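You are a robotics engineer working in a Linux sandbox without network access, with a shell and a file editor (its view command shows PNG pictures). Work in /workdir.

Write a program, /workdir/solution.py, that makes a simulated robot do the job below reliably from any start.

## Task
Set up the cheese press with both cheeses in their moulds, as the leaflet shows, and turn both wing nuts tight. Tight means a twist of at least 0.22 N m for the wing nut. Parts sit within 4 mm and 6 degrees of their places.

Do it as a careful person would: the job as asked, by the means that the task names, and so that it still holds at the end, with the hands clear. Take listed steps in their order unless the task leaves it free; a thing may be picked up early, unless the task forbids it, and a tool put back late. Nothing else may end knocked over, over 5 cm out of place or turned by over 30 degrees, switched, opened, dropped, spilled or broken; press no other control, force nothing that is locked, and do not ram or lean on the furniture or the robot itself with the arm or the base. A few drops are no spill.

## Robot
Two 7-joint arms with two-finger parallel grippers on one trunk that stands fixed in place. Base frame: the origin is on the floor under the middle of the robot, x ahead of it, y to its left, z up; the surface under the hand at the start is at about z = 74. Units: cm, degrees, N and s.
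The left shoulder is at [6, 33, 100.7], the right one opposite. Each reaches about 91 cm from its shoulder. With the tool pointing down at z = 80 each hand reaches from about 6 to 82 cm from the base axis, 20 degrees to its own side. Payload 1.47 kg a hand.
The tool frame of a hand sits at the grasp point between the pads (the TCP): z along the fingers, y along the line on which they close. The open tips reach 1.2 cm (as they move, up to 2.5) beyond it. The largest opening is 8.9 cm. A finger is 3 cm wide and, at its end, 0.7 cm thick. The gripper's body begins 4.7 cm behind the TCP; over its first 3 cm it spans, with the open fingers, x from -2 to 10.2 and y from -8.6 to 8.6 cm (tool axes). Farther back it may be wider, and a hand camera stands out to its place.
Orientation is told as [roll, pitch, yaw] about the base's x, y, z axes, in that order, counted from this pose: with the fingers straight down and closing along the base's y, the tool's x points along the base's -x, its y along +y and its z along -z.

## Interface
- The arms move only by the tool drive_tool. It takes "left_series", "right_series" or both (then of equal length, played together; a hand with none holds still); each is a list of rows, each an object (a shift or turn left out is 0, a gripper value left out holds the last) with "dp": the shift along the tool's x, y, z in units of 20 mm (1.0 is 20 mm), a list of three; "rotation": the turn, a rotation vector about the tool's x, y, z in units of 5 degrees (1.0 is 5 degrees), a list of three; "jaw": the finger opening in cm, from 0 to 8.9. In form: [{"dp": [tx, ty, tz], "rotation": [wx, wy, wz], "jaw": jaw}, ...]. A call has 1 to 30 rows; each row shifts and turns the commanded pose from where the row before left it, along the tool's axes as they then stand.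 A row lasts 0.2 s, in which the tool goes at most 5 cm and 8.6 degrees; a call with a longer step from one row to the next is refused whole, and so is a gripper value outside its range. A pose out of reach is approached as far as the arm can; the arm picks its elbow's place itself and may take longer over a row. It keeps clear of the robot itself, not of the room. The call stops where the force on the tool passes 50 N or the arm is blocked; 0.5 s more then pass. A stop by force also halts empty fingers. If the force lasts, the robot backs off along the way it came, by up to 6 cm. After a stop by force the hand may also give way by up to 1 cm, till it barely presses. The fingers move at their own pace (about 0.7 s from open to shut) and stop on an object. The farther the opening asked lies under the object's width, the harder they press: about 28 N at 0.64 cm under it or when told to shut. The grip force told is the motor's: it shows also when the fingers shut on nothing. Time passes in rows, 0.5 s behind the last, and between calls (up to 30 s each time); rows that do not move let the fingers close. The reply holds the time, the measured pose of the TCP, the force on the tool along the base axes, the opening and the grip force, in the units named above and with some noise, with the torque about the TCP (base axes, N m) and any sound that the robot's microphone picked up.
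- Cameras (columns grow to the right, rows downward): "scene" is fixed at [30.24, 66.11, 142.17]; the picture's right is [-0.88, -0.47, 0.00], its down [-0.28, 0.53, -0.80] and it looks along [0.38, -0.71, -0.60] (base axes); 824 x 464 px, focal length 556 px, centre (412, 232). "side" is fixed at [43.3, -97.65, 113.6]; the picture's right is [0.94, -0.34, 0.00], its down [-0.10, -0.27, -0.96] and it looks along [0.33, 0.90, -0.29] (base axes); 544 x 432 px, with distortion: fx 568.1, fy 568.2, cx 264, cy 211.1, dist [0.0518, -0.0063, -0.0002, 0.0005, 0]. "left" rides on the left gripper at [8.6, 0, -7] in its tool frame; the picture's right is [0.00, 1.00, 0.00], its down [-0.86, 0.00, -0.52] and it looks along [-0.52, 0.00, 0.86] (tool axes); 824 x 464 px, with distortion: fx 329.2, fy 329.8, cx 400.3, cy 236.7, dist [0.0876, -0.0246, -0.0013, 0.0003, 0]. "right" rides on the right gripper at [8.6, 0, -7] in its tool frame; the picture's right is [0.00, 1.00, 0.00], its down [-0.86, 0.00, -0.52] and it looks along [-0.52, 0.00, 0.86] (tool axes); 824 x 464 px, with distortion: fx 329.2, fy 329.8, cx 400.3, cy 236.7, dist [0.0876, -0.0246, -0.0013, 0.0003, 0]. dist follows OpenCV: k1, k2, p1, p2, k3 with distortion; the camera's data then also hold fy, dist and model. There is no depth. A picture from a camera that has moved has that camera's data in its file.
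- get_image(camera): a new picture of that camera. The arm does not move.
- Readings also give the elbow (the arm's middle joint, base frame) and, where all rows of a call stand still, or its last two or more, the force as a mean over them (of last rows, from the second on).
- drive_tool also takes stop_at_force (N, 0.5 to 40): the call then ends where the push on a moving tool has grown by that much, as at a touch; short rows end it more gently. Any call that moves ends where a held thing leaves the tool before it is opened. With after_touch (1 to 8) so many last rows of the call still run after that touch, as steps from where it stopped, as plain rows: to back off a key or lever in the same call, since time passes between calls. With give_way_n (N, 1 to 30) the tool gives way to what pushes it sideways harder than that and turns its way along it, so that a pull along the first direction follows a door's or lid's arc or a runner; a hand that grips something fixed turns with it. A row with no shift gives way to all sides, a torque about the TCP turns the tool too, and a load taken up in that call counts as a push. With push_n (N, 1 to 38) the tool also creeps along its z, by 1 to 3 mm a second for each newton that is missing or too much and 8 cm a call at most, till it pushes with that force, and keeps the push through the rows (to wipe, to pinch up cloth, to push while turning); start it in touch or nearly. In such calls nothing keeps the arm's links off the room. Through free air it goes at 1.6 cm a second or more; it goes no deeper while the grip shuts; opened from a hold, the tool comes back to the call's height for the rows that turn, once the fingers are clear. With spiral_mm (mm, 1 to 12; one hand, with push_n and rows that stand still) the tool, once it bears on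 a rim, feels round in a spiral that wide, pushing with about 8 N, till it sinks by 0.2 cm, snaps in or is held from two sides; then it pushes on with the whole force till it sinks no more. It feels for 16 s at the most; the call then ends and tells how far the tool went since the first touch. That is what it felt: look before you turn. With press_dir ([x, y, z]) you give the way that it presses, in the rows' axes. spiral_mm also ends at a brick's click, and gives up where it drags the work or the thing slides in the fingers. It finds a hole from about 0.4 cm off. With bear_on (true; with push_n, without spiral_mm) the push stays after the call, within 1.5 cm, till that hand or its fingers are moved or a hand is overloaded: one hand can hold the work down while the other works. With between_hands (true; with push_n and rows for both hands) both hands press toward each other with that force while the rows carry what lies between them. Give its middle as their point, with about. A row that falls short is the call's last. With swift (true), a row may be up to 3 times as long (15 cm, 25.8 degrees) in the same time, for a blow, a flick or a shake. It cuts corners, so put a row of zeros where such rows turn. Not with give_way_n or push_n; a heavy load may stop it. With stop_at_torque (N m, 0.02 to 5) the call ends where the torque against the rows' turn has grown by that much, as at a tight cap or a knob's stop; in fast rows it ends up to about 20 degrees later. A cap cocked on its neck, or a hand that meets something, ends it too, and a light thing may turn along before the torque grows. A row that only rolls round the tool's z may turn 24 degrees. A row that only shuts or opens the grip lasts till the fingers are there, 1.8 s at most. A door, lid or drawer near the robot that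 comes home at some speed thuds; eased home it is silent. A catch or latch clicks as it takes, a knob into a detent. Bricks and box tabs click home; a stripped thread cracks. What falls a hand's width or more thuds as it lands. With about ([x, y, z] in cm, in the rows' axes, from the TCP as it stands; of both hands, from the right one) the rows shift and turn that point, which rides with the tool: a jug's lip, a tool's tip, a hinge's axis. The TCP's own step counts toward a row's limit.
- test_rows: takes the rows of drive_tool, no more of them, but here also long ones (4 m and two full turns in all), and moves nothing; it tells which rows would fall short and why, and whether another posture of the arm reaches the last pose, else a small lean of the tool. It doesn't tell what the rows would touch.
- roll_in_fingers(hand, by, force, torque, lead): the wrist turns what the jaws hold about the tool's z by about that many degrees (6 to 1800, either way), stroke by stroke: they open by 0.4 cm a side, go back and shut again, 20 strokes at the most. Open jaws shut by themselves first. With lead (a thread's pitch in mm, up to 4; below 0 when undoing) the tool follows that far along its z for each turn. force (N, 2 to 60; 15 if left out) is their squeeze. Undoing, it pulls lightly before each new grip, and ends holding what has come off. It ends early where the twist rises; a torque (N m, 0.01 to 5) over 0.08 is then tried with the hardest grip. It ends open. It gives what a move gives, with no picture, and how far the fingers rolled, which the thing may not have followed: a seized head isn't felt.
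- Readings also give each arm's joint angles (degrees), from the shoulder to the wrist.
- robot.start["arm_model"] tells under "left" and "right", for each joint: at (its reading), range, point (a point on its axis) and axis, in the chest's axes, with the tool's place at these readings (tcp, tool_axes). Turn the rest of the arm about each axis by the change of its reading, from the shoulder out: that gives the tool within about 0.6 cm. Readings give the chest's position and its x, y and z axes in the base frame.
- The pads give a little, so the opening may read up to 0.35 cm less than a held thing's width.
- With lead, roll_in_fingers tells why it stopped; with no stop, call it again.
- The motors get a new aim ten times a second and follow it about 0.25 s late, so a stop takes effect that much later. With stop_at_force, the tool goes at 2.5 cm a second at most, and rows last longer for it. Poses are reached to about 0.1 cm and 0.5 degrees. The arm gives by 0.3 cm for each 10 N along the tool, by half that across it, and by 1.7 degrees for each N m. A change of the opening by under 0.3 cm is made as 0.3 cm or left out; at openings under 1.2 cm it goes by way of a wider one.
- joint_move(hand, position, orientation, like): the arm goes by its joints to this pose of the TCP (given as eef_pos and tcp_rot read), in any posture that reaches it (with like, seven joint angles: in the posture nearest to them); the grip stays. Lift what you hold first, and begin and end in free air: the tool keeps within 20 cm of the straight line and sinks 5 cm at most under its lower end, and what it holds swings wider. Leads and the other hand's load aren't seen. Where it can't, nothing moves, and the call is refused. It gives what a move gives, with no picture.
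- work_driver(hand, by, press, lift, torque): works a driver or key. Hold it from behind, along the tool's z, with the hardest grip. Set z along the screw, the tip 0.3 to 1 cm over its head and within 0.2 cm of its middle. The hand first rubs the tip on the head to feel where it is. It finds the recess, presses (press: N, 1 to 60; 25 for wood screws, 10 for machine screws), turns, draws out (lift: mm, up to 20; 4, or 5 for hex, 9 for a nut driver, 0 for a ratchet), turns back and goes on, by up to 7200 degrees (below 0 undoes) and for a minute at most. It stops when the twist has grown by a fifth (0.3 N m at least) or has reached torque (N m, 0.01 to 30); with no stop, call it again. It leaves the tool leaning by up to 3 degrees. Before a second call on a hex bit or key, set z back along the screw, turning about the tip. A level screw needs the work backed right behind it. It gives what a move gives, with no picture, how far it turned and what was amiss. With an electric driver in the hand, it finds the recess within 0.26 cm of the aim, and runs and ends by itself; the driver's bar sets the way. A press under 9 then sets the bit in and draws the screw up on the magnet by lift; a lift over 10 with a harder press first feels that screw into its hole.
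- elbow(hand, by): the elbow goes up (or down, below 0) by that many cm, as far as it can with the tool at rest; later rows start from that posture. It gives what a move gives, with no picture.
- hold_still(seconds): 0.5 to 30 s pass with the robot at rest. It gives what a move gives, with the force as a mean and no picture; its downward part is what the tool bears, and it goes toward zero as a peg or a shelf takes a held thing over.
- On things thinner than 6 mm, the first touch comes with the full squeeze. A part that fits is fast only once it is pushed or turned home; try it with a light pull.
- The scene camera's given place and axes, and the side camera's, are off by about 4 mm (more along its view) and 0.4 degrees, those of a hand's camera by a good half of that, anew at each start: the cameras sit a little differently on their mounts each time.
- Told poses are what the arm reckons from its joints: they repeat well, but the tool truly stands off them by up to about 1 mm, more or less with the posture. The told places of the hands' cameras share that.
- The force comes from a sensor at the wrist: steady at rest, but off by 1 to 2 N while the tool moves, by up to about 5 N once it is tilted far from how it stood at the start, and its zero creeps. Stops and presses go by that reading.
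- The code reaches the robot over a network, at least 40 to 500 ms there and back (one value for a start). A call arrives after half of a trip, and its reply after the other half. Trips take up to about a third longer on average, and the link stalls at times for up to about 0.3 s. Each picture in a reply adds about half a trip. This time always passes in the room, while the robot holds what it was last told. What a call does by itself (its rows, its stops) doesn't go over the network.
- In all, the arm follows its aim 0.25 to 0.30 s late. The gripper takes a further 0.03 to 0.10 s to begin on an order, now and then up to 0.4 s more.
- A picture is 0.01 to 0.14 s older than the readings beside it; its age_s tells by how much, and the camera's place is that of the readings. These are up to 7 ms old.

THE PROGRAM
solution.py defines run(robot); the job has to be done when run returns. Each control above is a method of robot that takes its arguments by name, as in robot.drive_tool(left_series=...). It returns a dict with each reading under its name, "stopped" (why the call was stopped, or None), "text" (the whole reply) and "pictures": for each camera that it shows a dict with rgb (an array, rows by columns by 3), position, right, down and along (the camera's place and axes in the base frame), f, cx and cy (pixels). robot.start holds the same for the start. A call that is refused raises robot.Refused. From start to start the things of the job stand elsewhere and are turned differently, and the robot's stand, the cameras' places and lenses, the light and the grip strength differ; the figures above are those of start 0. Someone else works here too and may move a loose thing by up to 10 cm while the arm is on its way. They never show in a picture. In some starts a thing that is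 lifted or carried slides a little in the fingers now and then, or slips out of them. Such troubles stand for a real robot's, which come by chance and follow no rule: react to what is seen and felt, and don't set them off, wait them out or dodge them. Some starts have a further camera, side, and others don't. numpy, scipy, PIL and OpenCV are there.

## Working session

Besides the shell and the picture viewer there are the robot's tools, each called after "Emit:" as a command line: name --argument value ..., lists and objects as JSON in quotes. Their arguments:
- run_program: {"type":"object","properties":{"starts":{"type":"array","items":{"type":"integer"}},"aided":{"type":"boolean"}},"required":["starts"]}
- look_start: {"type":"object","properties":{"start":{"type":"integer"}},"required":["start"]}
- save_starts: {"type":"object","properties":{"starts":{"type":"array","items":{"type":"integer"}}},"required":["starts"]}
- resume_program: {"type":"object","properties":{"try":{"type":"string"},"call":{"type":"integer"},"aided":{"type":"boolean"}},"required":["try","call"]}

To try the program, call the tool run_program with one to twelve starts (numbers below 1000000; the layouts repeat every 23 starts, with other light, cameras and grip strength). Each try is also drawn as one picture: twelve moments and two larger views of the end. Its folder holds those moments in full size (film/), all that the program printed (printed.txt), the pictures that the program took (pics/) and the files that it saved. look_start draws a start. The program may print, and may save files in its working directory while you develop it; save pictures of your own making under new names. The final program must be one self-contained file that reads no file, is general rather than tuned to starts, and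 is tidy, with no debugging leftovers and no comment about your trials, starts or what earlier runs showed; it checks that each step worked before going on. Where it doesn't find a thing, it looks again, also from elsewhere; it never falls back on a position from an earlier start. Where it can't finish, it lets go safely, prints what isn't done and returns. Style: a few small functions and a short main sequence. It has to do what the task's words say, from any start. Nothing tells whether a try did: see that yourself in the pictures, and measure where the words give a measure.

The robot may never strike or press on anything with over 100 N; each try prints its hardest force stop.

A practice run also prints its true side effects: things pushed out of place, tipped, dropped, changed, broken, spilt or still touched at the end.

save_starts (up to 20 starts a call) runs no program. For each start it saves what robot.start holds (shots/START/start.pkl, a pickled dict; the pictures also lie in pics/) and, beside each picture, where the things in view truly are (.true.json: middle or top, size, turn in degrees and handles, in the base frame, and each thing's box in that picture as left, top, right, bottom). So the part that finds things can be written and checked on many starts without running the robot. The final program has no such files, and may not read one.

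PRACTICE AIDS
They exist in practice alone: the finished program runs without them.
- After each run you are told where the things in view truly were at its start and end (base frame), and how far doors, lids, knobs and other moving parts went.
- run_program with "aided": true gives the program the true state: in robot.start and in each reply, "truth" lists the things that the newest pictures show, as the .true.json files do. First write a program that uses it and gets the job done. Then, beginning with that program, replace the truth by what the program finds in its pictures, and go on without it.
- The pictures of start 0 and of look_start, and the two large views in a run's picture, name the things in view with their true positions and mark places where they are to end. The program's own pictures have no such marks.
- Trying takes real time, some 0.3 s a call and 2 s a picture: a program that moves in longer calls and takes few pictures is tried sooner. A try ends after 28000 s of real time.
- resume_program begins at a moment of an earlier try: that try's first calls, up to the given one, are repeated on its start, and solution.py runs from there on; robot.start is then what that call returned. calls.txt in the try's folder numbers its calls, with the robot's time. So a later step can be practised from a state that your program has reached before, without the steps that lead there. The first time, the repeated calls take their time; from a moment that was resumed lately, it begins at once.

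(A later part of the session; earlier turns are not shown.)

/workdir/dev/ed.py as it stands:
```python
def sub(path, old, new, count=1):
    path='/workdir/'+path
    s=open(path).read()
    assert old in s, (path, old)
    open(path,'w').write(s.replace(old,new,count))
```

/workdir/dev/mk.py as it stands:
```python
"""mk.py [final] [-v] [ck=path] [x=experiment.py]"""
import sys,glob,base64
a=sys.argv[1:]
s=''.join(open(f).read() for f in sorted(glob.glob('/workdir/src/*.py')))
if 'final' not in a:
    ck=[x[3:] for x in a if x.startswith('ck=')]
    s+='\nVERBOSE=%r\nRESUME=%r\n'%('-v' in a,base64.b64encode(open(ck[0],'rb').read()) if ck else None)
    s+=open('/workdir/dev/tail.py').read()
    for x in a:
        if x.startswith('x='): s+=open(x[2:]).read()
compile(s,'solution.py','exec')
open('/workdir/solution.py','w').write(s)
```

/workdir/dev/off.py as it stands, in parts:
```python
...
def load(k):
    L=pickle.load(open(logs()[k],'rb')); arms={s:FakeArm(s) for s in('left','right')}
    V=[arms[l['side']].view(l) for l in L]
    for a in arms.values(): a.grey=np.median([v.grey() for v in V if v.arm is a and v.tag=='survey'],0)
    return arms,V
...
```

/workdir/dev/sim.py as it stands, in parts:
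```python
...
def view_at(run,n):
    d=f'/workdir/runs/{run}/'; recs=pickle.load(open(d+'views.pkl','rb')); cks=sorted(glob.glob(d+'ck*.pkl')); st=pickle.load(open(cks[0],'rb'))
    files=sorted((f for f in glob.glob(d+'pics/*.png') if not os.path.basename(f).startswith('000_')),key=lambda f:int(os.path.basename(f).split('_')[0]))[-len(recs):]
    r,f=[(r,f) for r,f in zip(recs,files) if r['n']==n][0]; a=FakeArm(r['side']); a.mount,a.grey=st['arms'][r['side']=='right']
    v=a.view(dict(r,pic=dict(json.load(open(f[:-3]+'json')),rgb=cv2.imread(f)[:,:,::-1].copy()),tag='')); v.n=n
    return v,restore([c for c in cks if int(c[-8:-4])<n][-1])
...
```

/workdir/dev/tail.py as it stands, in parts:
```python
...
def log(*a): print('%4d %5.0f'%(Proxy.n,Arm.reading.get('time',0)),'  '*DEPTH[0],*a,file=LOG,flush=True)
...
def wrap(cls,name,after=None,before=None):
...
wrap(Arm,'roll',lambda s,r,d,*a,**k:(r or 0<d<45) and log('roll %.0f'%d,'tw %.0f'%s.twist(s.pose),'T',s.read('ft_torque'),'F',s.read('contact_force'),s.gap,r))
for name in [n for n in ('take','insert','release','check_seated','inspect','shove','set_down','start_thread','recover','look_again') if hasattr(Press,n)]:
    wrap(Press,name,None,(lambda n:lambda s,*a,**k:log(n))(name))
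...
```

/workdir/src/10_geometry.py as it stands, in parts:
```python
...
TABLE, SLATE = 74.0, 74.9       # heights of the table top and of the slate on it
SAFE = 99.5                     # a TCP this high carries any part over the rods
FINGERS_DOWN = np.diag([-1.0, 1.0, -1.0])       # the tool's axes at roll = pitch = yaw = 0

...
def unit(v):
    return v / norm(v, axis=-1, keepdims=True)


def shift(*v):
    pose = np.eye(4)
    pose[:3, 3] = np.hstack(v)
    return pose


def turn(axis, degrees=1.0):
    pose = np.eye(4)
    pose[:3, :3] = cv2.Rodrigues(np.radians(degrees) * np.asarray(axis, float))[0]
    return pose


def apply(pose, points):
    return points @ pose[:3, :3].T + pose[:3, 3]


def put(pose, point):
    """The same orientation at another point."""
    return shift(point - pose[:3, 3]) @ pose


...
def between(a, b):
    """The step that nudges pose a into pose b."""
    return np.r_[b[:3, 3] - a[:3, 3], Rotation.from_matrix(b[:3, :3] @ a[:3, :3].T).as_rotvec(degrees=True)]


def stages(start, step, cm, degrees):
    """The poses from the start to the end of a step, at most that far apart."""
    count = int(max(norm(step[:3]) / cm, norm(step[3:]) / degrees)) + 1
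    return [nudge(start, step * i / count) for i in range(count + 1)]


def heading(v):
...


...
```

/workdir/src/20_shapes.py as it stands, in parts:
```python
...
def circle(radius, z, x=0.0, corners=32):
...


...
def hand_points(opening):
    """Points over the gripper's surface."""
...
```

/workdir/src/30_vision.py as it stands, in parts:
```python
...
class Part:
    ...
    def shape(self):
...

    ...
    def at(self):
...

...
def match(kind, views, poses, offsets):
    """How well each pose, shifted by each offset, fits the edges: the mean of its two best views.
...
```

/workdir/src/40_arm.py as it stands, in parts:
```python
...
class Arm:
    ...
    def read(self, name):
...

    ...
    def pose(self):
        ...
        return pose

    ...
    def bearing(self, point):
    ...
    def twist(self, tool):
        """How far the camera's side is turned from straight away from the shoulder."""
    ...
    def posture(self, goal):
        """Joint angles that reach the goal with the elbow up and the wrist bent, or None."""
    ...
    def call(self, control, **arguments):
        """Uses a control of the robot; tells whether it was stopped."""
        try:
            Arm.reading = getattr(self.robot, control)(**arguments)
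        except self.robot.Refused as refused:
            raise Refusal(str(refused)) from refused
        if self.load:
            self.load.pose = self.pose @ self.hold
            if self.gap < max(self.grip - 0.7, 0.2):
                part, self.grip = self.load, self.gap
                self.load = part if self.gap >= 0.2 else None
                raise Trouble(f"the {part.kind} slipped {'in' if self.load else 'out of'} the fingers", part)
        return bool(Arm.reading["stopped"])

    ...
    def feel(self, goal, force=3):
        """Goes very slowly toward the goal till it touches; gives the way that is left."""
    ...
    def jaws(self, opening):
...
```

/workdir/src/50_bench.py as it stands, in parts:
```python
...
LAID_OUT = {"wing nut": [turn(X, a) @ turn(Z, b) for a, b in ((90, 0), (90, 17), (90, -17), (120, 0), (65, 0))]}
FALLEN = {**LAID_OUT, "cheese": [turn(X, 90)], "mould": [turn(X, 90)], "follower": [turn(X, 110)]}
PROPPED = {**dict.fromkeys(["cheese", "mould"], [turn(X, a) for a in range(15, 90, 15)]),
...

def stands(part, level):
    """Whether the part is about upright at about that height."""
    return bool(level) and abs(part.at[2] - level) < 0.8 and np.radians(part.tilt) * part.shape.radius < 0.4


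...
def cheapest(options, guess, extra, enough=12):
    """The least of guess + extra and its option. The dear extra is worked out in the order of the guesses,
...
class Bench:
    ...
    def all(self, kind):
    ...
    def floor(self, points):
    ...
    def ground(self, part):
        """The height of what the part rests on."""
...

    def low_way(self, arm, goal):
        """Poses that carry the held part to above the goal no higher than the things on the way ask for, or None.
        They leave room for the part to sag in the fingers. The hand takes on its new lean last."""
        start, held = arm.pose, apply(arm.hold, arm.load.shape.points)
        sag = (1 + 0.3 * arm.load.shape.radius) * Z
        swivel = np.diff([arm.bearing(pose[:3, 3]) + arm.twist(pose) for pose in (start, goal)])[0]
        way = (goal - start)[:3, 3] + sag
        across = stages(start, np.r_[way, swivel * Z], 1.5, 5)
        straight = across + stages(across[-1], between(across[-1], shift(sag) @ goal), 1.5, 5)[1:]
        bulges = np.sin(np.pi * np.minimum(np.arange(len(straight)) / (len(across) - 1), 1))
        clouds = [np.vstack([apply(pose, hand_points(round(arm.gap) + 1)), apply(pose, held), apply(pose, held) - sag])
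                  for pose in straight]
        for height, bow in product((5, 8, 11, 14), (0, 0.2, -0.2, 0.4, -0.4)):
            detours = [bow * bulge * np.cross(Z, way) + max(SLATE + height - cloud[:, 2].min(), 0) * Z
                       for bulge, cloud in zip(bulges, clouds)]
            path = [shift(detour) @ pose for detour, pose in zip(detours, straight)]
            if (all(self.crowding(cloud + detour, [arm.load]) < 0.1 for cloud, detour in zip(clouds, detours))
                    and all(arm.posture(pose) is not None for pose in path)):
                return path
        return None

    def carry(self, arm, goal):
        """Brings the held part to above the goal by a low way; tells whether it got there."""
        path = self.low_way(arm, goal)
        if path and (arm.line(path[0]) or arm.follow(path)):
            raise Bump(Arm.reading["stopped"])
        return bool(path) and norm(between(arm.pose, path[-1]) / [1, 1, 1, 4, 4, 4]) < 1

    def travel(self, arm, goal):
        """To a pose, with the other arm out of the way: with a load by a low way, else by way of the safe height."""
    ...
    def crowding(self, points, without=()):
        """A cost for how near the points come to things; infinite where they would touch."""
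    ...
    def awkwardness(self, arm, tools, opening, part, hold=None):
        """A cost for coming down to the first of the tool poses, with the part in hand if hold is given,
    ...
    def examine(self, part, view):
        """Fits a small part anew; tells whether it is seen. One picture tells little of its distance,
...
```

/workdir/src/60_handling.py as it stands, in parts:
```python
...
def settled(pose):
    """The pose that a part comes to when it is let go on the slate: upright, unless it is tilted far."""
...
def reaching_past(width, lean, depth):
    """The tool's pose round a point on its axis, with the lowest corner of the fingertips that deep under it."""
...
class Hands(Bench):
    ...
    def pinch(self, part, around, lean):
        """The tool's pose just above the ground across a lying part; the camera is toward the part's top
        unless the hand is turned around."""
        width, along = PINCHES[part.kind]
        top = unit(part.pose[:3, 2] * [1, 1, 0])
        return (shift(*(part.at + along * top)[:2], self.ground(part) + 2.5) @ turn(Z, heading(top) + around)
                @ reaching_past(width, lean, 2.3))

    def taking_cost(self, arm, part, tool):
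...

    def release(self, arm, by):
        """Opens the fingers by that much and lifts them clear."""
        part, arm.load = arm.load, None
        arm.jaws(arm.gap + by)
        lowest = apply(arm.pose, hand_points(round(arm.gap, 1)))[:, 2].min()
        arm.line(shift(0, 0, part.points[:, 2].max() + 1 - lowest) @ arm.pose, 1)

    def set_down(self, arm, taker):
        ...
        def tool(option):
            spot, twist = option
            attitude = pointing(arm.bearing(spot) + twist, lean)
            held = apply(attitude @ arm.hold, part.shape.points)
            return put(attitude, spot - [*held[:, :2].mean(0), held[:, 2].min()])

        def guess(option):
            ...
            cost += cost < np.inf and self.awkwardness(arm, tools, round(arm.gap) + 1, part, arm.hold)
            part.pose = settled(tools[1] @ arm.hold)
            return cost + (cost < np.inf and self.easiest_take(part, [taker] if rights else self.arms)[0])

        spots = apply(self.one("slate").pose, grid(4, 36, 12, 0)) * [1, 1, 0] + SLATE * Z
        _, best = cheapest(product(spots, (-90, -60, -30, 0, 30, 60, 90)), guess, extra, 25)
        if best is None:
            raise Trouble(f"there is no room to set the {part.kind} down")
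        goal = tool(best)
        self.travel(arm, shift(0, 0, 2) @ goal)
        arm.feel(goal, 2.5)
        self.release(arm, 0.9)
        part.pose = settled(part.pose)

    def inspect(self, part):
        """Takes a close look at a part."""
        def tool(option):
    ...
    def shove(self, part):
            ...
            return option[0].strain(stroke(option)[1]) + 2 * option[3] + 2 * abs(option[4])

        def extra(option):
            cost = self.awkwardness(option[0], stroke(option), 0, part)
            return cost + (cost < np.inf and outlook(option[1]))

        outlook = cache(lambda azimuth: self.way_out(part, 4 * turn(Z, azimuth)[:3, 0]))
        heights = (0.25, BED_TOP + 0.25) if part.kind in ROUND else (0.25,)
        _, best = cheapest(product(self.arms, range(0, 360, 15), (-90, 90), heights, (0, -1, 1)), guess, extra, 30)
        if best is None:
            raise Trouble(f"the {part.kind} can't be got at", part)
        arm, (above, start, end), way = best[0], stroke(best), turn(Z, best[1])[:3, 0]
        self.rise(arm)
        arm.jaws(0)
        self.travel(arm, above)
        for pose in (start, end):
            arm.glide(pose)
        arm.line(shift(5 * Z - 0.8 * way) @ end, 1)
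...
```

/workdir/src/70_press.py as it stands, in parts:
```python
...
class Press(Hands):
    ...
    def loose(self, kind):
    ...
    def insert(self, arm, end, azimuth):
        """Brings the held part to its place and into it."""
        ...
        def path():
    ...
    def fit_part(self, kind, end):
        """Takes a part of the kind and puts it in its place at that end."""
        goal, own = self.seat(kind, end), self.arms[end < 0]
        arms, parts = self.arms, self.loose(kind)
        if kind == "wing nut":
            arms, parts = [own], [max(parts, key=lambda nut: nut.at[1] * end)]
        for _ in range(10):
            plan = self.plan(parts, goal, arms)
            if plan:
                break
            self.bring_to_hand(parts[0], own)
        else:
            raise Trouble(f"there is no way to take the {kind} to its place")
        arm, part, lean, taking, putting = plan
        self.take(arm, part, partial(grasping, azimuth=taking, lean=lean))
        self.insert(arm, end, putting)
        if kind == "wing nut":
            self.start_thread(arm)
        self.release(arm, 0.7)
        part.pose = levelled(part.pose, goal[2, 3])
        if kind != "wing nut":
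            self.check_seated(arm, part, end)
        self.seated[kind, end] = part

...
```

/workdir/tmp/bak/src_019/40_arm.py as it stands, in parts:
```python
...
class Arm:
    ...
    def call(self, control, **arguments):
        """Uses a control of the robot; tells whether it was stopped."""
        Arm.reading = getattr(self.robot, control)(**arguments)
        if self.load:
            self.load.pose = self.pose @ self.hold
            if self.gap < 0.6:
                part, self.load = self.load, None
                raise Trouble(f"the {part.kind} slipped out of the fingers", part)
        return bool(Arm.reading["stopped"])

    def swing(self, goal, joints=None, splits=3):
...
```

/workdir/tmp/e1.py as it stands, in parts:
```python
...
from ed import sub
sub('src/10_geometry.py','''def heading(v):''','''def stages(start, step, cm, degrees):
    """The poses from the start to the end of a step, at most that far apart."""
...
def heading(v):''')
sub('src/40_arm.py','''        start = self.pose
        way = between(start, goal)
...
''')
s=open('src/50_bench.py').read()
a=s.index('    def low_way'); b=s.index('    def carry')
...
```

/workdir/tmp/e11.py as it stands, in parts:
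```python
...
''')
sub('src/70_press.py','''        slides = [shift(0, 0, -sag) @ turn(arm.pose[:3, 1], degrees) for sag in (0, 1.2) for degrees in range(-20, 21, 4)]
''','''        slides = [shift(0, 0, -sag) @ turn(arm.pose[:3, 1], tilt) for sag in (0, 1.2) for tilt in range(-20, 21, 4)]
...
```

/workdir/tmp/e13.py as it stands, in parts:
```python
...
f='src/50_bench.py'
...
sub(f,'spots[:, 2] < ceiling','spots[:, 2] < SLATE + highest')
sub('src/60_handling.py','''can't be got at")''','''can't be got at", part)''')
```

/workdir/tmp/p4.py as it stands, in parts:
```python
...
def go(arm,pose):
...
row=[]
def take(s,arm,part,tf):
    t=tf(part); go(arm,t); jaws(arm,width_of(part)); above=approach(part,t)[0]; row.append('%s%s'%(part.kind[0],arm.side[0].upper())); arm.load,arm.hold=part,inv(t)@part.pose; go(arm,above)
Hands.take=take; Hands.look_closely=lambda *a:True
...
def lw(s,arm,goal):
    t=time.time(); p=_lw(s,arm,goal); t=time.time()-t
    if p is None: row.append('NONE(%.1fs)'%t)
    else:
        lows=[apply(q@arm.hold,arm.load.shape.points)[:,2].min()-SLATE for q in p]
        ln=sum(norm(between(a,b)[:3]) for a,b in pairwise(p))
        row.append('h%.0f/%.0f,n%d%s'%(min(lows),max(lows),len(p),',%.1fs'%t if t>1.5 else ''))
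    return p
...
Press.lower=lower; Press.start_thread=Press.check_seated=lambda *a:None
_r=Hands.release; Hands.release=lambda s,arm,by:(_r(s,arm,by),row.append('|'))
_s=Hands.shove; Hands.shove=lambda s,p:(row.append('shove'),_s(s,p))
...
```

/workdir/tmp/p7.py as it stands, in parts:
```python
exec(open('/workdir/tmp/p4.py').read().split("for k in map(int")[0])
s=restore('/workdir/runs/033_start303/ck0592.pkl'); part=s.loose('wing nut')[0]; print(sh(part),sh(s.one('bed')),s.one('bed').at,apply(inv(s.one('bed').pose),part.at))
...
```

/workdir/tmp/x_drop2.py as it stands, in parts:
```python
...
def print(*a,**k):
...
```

```bash
cd /workdir; grep -H "FORCED DROP mould" runs/0*/log.txt | sed -e 's/  */ /g' | awk '{z=$NF; gsub(/\]/,"",z); if (z==""||z<82) print}' | cut -c1-120; grep -h -B2 "slipped in the fingers" runs/02[478]*/log.txt runs/031*/log.txt | grep " \. " | sed -e 's/  */ /g' | cut -c1-190
```

```text
runs/029_start0/log.txt: 172 394 FORCED DROP mould [ 67.78 -15.81 79.19]
runs/029_start14/log.txt: 134 302 FORCED DROP mould [66.05 -7.93 80.96]
runs/029_start2/log.txt: 151 362 FORCED DROP mould [68.25 0.85 80. ]
runs/033_start1004/log.txt: 121 274 FORCED DROP mould [74.47 11.43 81.31]
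 251 511 . drive r {'stop_at_force': 2.5} [46.82, -3.86, 77.74] gap 0.43 20.5 F [-0.5, -1.7, 2.0] T [-0.01, 0.04, 0.06] stopped in row 21 (right hand): the held thing left the tool; the comm
 257 546 . drive l {'stop_at_force': 2.5} [51.28, -6.38, 77.9] gap 2.28 0.6 F [0.6, -0.5, 0.1] T [0.02, 0.03, -0.05] stopped in row 21 (left hand): the force on the tool changed by as much a
 234 498 . drive r {'stop_at_force': 2.5} [52.38, -15.35, 77.81] gap 0.44 25.1 F [0.3, -0.1, 1.6] T [-0.2, -0.01, 0.01] stopped in row 20 (right hand): the held thing left the tool; the comm
 318 664 . drive l {} [56.11, 40.92, 84.95] gap 2.17 2.6 F [1.6, -0.7, -0.5] T [0.08, 0.08, 0.25] stopped in row 7 (left hand): the held thing left the tool; the commanded p 
 224 478 . drive r {'stop_at_force': 2.5} [52.99, -20.97, 77.8] gap 0.4 17.8 F [0.6, -0.4, 0.6] T [0.0, 0.03, -0.05] stopped in row 19 (right hand): the held thing left the tool; the command
 303 642 . drive l {'stop_at_force': 2.5} [52.84, 6.03, 77.79] gap 0.43 17.3 F [-1.0, 0.7, 1.4] T [0.08, -0.06, -0.03] stopped in row 20 (left hand): the held thing left the tool; the comman
 249 578 . drive l {'stop_at_force': 2.5} [48.26, -7.57, 77.85] gap 0.43 25.5 F [1.9, 0.5, 0.0] T [-0.27, -0.03, -0.11] stopped in row 20 (left hand): the held thing left the tool; the comma
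 329 770 . drive l {'stop_at_force': 2.5} [47.56, 3.03, 77.77] gap 1.48 3.1 F [-2.4, 0.6, -2.2] T [0.11, -0.41, -0.23] stopped in row 21 (left hand): the held thing left the tool; the comman
 216 479 . drive r {} [54.79, -23.91, 99.57] gap 2.12 3.2 F [-0.3, 0.1, 0.2] T [-0.01, -0.04, 0.0] stopped in row 9 (right hand): the held thing left the tool; the commanded 
```

```bash
cd /workdir; cat > tmp/e2.py <<'EOF'
import sys; sys.path.insert(0,'dev')
from ed import sub
s=open('src/50_bench.py').read()
a=s.index('    def low_way'); b=s.index('    def carry')
s=s[:a]+'''    def headroom(self, arm, pose):
        """The lowest height of the loaded hand at a pose that leaves the part room to sag and still clear things."""
        hand, held = apply(pose, hand_points(round(arm.gap) + 1)), apply(pose @ arm.hold, arm.load.shape.points)
        cloud = np.vstack([hand, held, held - sag_of(arm.load) * Z])
        lifts = SLATE + CARRY - held[:, 2].min() + np.arange(30)
        return pose[2, 3] + next((cm for cm in lifts if self.crowding(cloud + cm * Z, [arm.load]) < 0.1), lifts[-1])

    def low_way(self, arm, goal):
        """Poses that carry the held part to above the goal as low as the things on the way allow, or None.
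        The way may bow to either side, and the hand takes on its new lean last."""
        start, end, ways = arm.pose, shift(0, 0, sag_of(arm.load)) @ goal, []
        swivel = np.diff([arm.bearing(pose[:3, 3]) + arm.twist(pose) for pose in (start, end)])[0]
        across = stages(start, np.r_[(end - start)[:2, 3], 0, swivel * Z], 1.5, 5)
        straight = across + stages(across[-1], between(across[-1], end), 1.5, 5)[1:]
        order = np.arange(len(straight))
        bulges = np.outer(np.sin(np.pi * np.minimum(order / (len(across) - 1), 1)), np.cross(Z, (end - start)[:3, 3]))
        for bow in (0, 0.2, -0.2, 0.4, -0.4):
            bowed = [shift(bow * bulge) @ pose for bulge, pose in zip(bulges, straight)]
            heights = np.array([self.headroom(arm, pose) for pose in bowed])
            heights[[0, -1]] = np.maximum(heights[[0, -1]], [start[2, 3], end[2, 3]])
            heights = (heights - 2 * np.maximum(abs(order - order[:, None]) - 1, 0)).max(1)     # ramps up and down
            ways.append((heights.mean() + 3 * abs(bow), [put(p, np.r_[p[:2, 3], z]) for p, z in zip(bowed, heights)]))
        return next((path for _, path in sorted(ways, key=lambda way: way[0])
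                     if all(pose[2, 3] < SAFE + 3 and arm.posture(pose) is not None for pose in path)), None)

'''+s[b:]
open('src/50_bench.py','w').write(s)
sub('src/50_bench.py','''def stands(part, level):''','''def sag_of(part):
    """How far it may come to hang lower when it slides in the fingers."""
    return 1 + 0.3 * part.shape.radius


def stands(part, level):''')
sub('src/10_geometry.py','''FINGERS_DOWN =''','''CARRY = 4.5                     # how high a part is carried over the free slate
FINGERS_DOWN =''')
sub('src/50_bench.py','''FALLEN = {**LAID_OUT, "cheese": [turn(X, 90)], "mould": [turn(X, 90)], "follower": [turn(X, 110)]}''',
'''FALLEN = {"wing nut": LAID_OUT["wing nut"] + [turn(X, 172)], "cheese": [turn(X, 90)], "mould": [turn(X, 90)],
          "follower": [turn(X, 110)]}''')
sub('src/40_arm.py','''                part, self.grip = self.load, self.gap
                self.load = part if self.gap >= 0.2 else None
''','''                part, self.load = self.load, None
                self.jaws(0)        # the fingers may still be closing
                self.load, self.grip = part if self.gap >= 0.2 else None, self.gap
''')
sub('src/60_handling.py','''        top = unit(part.pose[:3, 2] * [1, 1, 0])
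        return (shift(*(part.at + along * top)[:2], self.ground(part) + 2.5) @ turn(Z, heading(top) + around)
                @ reaching_past(width, lean, 2.3))
''','''        top = part.pose[:3, 2]
        if part.kind == "wing nut":     # it may be standing on its wings
            top = np.cross(Z, part.pose[:3, 0]) * np.sign(part.pose[2, 1]) * -1
        return (shift(*apply(part.pose, along * Z)[:2], self.ground(part) + 2.5) @ turn(Z, heading(top) + around)
                @ reaching_past(width, lean, 2.3))
''')
sub('src/60_handling.py','''    def release(self, arm, by):
        """Opens the fingers by that much and lifts them clear."""
        part, arm.load = arm.load, None
        arm.jaws(arm.gap + by)
''','''    def release(self, arm, part, by):
        """Opens the fingers by that much and lifts them clear of the part."""
        arm.load = None
        arm.jaws(arm.grip + by)
''')
sub('src/70_press.py','self.release(arm, 0.7)','self.release(arm, part, 0.7)')
sub('src/60_handling.py','''            return put(attitude, spot - [*held[:, :2].mean(0), held[:, 2].min()])
''','''            lowest = min(held[:, 2].min(), apply(attitude, hand_points(opening))[:, 2].min() + 0.65)
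            return put(attitude, spot - [*held[:, :2].mean(0), lowest])
''')
sub('src/60_handling.py','''        goal = tool(best)
        self.travel(arm, shift(0, 0, 2) @ goal)
        arm.feel(goal, 2.5)
        self.release(arm, 0.9)
        part.pose = settled(part.pose)
''','''        goal = tool(best)
        self.travel(arm, shift(0, 0, 3) @ goal)
        arm.load, part.pose = None, goal @ arm.hold     # it is free to turn in the fingers as it touches down
        arm.feel(goal, 2.5)
        self.release(arm, part, 0.9)
        part.pose = settled(part.pose)
''')
sub('src/60_handling.py','''        _, best = cheapest(product(self.arms, range(0, 360, 15), (-90, 90), heights, (0, -1, 1)), guess, extra, 30)
''','''        options = product(self.arms, range(0, 360, 15), (-90, 90), heights, (0, -0.8, 0.8, -1.5, 1.5))
        _, best = cheapest(options, guess, extra, 30)
''')
EOF
python3 tmp/e2.py; sed -n '/def set_down/,/def inspect/p' src/60_handling.py
```

```text
    def set_down(self, arm, taker):
        """Sets the held part on a free place of the slate where it is easily taken again. If the hand can lean far
        enough, the part tips upright when let go; else it is laid on its side."""
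        part, room = arm.load, np.vstack([circle(radius, 1.7) for radius in (2, 4, 6)])
        upright = heading([-arm.hold[2, 2], arm.hold[0, 2]])
        rights = -60 < upright < 113 or part.kind not in PINCHES
        lean = np.clip(upright if rights else upright - 88 * np.sign(upright), -30, 68)

        def tool(option):
            spot, twist = option
            attitude = pointing(arm.bearing(spot) + twist, lean)
            held = apply(attitude @ arm.hold, part.shape.points)
            lowest = min(held[:, 2].min(), apply(attitude, hand_points(opening))[:, 2].min() + 0.65)
            return put(attitude, spot - [*held[:, :2].mean(0), lowest])

        def guess(option):
            far = norm((option[0] - taker.pivots[0])[:2])
            return arm.strain(tool(option)) + ((far - 55) / 12) ** 2 + norm((option[0] - arm.pose[:3, 3])[:2]) / 30

        def extra(option):
            tools = [shift(0, 0, height) @ tool(option) for height in (1, 0)]
            cost = self.crowding(room + option[0], [part])
            cost += cost < np.inf and self.awkwardness(arm, tools, round(arm.gap) + 1, part, arm.hold)
            part.pose = settled(tools[1] @ arm.hold)
            return cost + (cost < np.inf and self.easiest_take(part, [taker] if rights else self.arms)[0])

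        spots = apply(self.one("slate").pose, grid(4, 36, 12, 0)) * [1, 1, 0] + SLATE * Z
        _, best = cheapest(product(spots, (-90, -60, -30, 0, 30, 60, 90)), guess, extra, 25)
        if best is None:
            raise Trouble(f"there is no room to set the {part.kind} down")
        goal = tool(best)
        self.travel(arm, shift(0, 0, 3) @ goal)
        arm.load, part.pose = None, goal @ arm.hold     # it is free to turn in the fingers as it touches down
        arm.feel(goal, 2.5)
        self.release(arm, part, 0.9)
        part.pose = settled(part.pose)

    def inspect(self, part):
```

```bash
cd /workdir; cat > tmp/e3.py <<'EOF'
import sys; sys.path.insert(0,'dev')
from ed import sub
sub('src/60_handling.py','''        part, room = arm.load, np.vstack([circle(radius, 1.7) for radius in (2, 4, 6)])
''','''        part, opening = arm.load, round(arm.gap) + 1
        room = np.vstack([circle(radius, 1.7) for radius in (2, 4, 6)])
''')
sub('src/60_handling.py','[:, 2].min() + 0.65)','[:, 2].min() - 0.2)')
sub('src/60_handling.py','self.awkwardness(arm, tools, round(arm.gap) + 1, part, arm.hold)','self.awkwardness(arm, tools, opening, part, arm.hold)')
sub('src/60_handling.py','top = np.cross(Z, part.pose[:3, 0]) * np.sign(part.pose[2, 1]) * -1','top = np.cross(part.pose[:3, 0], Z) * np.copysign(1, part.pose[2, 1])')
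EOF
python3 tmp/e3.py
grep -h -A3 " set_down$" runs/02[478]*/log.txt runs/03[14]*/log.txt | grep "feel left" | awk '{print $5}' | sort -n | tr '\n' ' '
cat > tmp/n1.py <<'EOF'
exec(open('/workdir/dev/sim.py').read())
rng=np.random.default_rng(0)
for run in sys.argv[1:]:
    L=open(f'/workdir/runs/{run}/log.txt').read().split('\n'); out=[]; last=''
    for l in L:
        w=l.split()
        if len(w)==3 and w[2] in('take','inspect','insert','recover','release'): last=w[2]
        m=re.match(r'\s*(\d+).*refit wing nut \[(.*?)\].*tilt (\d+)',l)
        if m and last in('take','inspect'):
            last=''; n=int(m[1]); at=np.array(m[2].split(),float)
            if at[2]>78: continue
            v,p=view_at(run,n); t=min((t for t in v.rec['truth'] if t['name']=='wing nut'),key=lambda t:norm(t['centre']-at))
            nut=min(p.loose('wing nut'),key=lambda q:norm(q.at-at)) if len(p.loose('wing nut'))==1 else p.all('wing nut')[int(np.argmin([norm(q.at-at) for q in p.all('wing nut')]))]
            c=np.array(t['centre']); nut.pose=shift(*(c[:2]+rng.normal(0,.3,2)),float(p.floor(c)))
            ok=p.examine(nut,v); out.append('%d>%.0f(%.2f)%s'%(t['tilt'],nut.tilt,nut.support,'' if abs(nut.tilt-t['tilt'])<20 and ok else '!!%d'%n))
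    print(run,' '.join(out),flush=True)
EOF
export OMP_NUM_THREADS=1; (timeout 550 python3 tmp/n1.py $(ls runs | grep "^034") > tmp/o1.txt 2>&1 &) ; timeout 550 python3 tmp/n1.py $(ls runs | grep "^031") > tmp/o2.txt 2>&1; sleep 20; cat tmp/o1.txt tmp/o2.txt
```

```text
0.02 0.04 0.04 0.04 0.05 0.05 0.05 0.05 0.05 0.06 0.06 0.07 0.07 0.07 0.07 0.07 0.07 0.07 0.07 0.07 0.07 0.08 0.08 0.08 0.08 0.08 0.08 0.08 0.09 0.09 0.09 0.10 0.10 0.10 0.10 0.10 0.11 0.11 0.11 0.11 0.12 0.12 0.12 0.12 0.12 0.12 0.12 0.12 0.13 0.13 0.13 0.13 0.13 0.13 0.13 0.14 0.14 0.14 0.14 0.14 0.14 0.14 0.14 0.14 0.15 0.15 0.15 0.15 0.15 0.16 0.16 0.16 0.16 0.16 0.16 0.17 0.17 0.18 0.18 0.18 0.18 0.18 0.19 0.19 0.19 0.20 0.20 0.20 0.20 0.21 0.21 0.21 0.21 0.21 0.21 0.21 0.21 0.22 0.23 0.23 0.23 0.24 0.24 0.24 0.25 0.25 0.25 0.27 0.28 0.29 0.29 0.36 0.61 0.96 0.97 1.05 034_start400 90>88(0.85) 90>92(0.89) 0>0(0.91) 90>89(0.85) 90>90(0.86) 90>91(0.92) 0>0(0.94)
034_start401 90>88(0.84) 90>92(0.90) 0>0(0.91) 90>87(0.80) 90>89(0.89) 90>92(0.90) 0>0(0.92)
034_start402 90>88(0.80) 90>93(0.90) 0>0(0.93) 90>91(0.81) 90>93(0.87) 0>0(0.86)
034_start403 90>90(0.91) 90>88(0.85) 90>92(0.92) 166>177(0.81) 166>168(0.90) 180>179(0.90) 180>179(0.86) 180>179(0.91) 90>87(0.81) 90>89(0.79) 90>92(0.94) 0>0(0.90)
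034_start404 90>89(0.83) 90>92(0.91) 0>0(0.93) 90>93(0.90) 90>88(0.84) 90>92(0.90) 0>0(0.92)
034_start405 
034_start406 90>89(0.91) 120>120(0.89) 120>121(0.93) 90>88(0.80) 90>92(0.92) 90>89(0.85) 90>92(0.90) 120>119(0.80) 120>121(0.89)
034_start407 90>89(0.88) 90>89(0.78) 90>92(0.90) 0>0(0.86) 90>89(0.81) 90>92(0.90) 0>0(0.91)
034_start408 90>88(0.85) 90>89(0.82) 90>92(0.92) 0>0(0.91) 90>88(0.80) 90>89(0.85) 90>91(0.90) 0>0(0.88)
034_start409 90>89(0.81) 90>92(0.91) 0>0(0.93) 90>87(0.85) 90>90(0.94) 90>89(0.79) 90>92(0.93) 0>0(0.89)
031_start210 90>89(0.92) 90>92(0.91) 0>0(0.92) 90>88(0.80) 90>92(0.92) 0>0(0.90)
031_start211 90>93(0.94) 120>121(0.90) 120>127(0.92) 90>88(0.85) 90>92(0.90) 0>0(0.85) 90>88(0.73) 90>92(0.92) 0>0(0.93)
031_start212 90>88(0.88) 90>92(0.92) 120>120(0.82) 120>120(0.90) 90>88(0.83) 90>91(0.90) 0>0(0.87) 90>89(0.76) 90>92(0.90) 0>0(0.91)
031_start214 90>89(0.92) 90>89(0.84) 90>91(0.91) 0>0(0.92) 90>89(0.81) 90>92(0.92) 0>0(0.90)
031_start215 90>88(0.75) 90>93(0.89) 0>0(0.93) 90>89(0.76) 90>92(0.88) 0>0(0.88)
031_start216 90>88(0.84) 90>92(0.90) 0>0(0.92) 0>0(0.93) 90>87(0.85) 90>89(0.69) 90>92(0.92) 0>0(0.91)
031_start217 90>89(0.84) 90>92(0.93) 0>0(0.91) 90>87(0.79) 90>90(0.84) 90>91(0.91) 0>0(0.89)
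031_start218 90>88(0.82) 90>92(0.92) 0>0(0.91) 90>89(0.81) 90>92(0.90) 0>0(0.92)
031_start220 90>88(0.82) 90>91(0.92) 0>0(0.93) 90>89(0.90) 90>88(0.87) 90>92(0.89) 0>0(0.92)
031_start221 90>89(0.82) 90>92(0.92) 0>0(0.94) 0>0(0.92) 90>88(0.80) 90>91(0.94) 0>0(0.91) 0>0(0.92)
```

```bash
cd /workdir; python3 - <<'EOF'
s=open('tmp/p4.py').read()
s=s.replace("""row.append('h%.0f/%.0f,n%d%s'%(min(lows),max(lows),len(p),',%.1fs'%t if t>1.5 else ''))""",
"""cl=min(s.crowding(np.vstack([apply(q,hand_points(round(arm.gap)+1)),apply(q@arm.hold,arm.load.shape.points)]),[arm.load]) for q in p[:1])
        fine=[q for a,b in pairwise(p) for q in stages(a,between(a,b),.5,2)]
        cl=max(s.crowding(np.vstack([apply(q,hand_points(round(arm.gap)+1)),apply(q@arm.hold,arm.load.shape.points)]),[arm.load]) for q in fine)
        row.append('%.0f/%.0f:%d/%d,%.0fs%s'%(np.mean(lows),max(lows),sum(np.array(lows)>8),len(p),t,' C%.1f'%cl if cl>.15 else ''))""")
s=s.replace("lambda s,arm,by:(_r(s,arm,by)","lambda s,arm,part,by:(_r(s,arm,part,by)").replace("arm.load,arm.hold=part,inv(t)@part.pose; go(arm,above)","arm.load,arm.hold,arm.grip=part,inv(t)@part.pose,arm.gap; go(arm,above)")
open('tmp/p4.py','w').write(s)
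EOF
export OMP_NUM_THREADS=1; (timeout 560 python3 tmp/p4.py 0 2 4 6 8 10 > tmp/o1.txt 2>&1 &) ; timeout 560 python3 tmp/p4.py 1 13 15 21 14 > tmp/o2.txt 2>&1; sleep 45; cat tmp/o1.txt tmp/o2.txt
```

```text
0 77s 3.1 4.9 dR 8/9:21/22,3s|cL 7/10:10/34,3s|cL 7/8:2/16,2s|mL 8/11:12/23,4s|mL 7/11:9/31,4s|fR 9/13:12/24,5s|fR 10/13:13/20,4s|bR 17/22:33/37,10s|wR 5/6:0/23,1s|wR 15/19:18/20,4s|shove wL 5/5:0/46,1s|wL 13/19:17/24,4s |
2 79s 3.1 5.0 dR 8/9:12/16,2s|cL 7/10:6/22,2s|cL 6/8:2/22,3s|mL 7/11:11/32,4s|mL 10/12:16/21,4s|fR 9/13:12/24,5s|fR 10/13:16/21,4s|bR 19/22:37/37,10s|wR 5/6:0/32,1s|wR 13/19:17/25,4s C0.2|wR 5/5:0/15,0s|wL 5/5:0/38,1s|wL 13/19:17/24,4s |
4 77s 3.1 5.0 dR 8/9:26/27,3s|cL 6/8:2/21,2s|cL 6/8:2/27,3s|mL 9/11:13/21,4s|mL 7/11:10/28,4s|fR 9/13:12/24,4s|fR 10/13:13/22,4s|bR NONE(9.0s)|shove wR 5/5:0/28,1s|wR 12/19:18/28,5s|wL 5/5:0/56,1s|wL 14/19:17/21,4s |
6 76s 3.1 5.0 dR 8/9:20/21,3s|cL 6/8:2/22,2s|cL 6/8:2/24,3s|mL 8/11:11/22,4s|mL 8/12:15/28,5s|fR 8/13:12/25,4s|fR 9/13:12/20,4s|bR 17/22:32/37,9s|wL 5/5:0/23,0s|wR 14/19:17/22,4s|wL 5/5:0/53,1s|wL 13/19:17/23,4s |
8 74s 3.1 5.0 dL 8/9:23/24,3s|cL 8/10:10/21,2s|cL 6/8:2/25,2s|mL 7/11:11/32,4s|mL 10/12:14/22,4s|fR 9/13:12/24,5s|fR 10/13:13/21,4s|bR NONE(8.9s)|wR 5/5:0/49,1s|wR 13/19:17/24,5s|wL 5/5:0/32,1s|wL 11/19:17/29,5s |
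1 75s 3.1 4.9 dR 8/9:12/16,2s|cL 7/10:10/33,3s|cL 7/8:2/15,2s|mL 9/11:12/22,4s|mL 7/12:10/30,4s|fR 9/13:12/24,5s|fR 10/13:13/21,4s|bR 17/22:32/39,9s|shove wL 5/5:0/40,1s|wR 5/5:0/19,0s|wR 14/19:18/22,5s|wL 5/5:0/28,1s|wL 11/19:17/29,5s |
13 76s 3.1 5.0 dL 8/9:11/16,2s|cL 6/8:2/22,2s|cL 7/10:11/28,3s|mL 7/11:11/30,4s|mL 10/12:12/21,4s|fR 9/13:12/23,5s|fR 9/13:12/20,4s|bR 17/22:33/36,9s|wR 5/5:0/24,0s|wR 14/19:17/21,4s|shove wR 5/5:0/30,1s|wL 14/19:17/20,4s |
15 77s 3.1 5.0 dR 8/9:12/14,2s|cL 9/10:23/27,3s|cL 7/8:2/15,2s|mL 8/11:11/22,4s|mL 7/11:10/27,4s|fR 9/13:12/24,4s|fR 10/13:13/20,4s|bR 16/22:35/35,9s|shove wR 5/5:0/27,1s|wR 14/19:18/22,5s|shove wL 5/5:0/24,0s|wL 13/19:17/24,4s |
21 75s 3.1 5.0 dR 8/9:22/25,4s|cL 6/10:6/32,3s|cL 7/8:2/15,2s|mL 7/11:11/30,4s|mL 9/12:11/22,4s|fR 10/13:13/23,5s|fR 11/13:17/21,4s|bR 17/22:31/37,9s|wR 5/5:0/45,1s|wR 13/19:17/24,5s C0.2|wR 5/5:0/38,1s|wL 14/19:17/21,4s |
14 77s 3.1 5.0 dR 8/10:20/23,3s|cL 7/10:8/21,2s|cL 6/8:2/22,2s|mL 8/11:10/20,4s|mL 7/12:10/29,5s|fR 9/13:12/23,4s|fR 9/13:12/21,4s|bR 16/22:33/45,10s|wR 5/5:0/40,1s|wR 14/19:18/23,5s|wR 5/5:0/18,0s|wL 14/19:17/22,5s |
```

```bash
cd /workdir; awk 'length>120 {print FILENAME": "FNR}' src/*.py; sed -i "s/^for name in \[n for n in ('take','insert','release'/for name in [n for n in ('take','insert','release'/" dev/tail.py; cat >> dev/tail.py <<'EOF'
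wrap(Bench,'low_way',lambda s,r,arm,goal:r is None and log('no low way'))
wrap(Bench,'carry',lambda s,r,arm,goal:r or log('carry fell short',arm.pose[:3,3],goal[:3,3]))
import builtins
SAID={}
def print(*a,**k):
    key=' '.join(map(str,a[1:])); SAID[key]=SAID.get(key,0)+1
    if len(a)>1 and (a[1]=='search' or SAID[key]>3): return
    builtins.print(*a,**k)
EOF
python3 dev/mk.py
```

```text
(no output)
```

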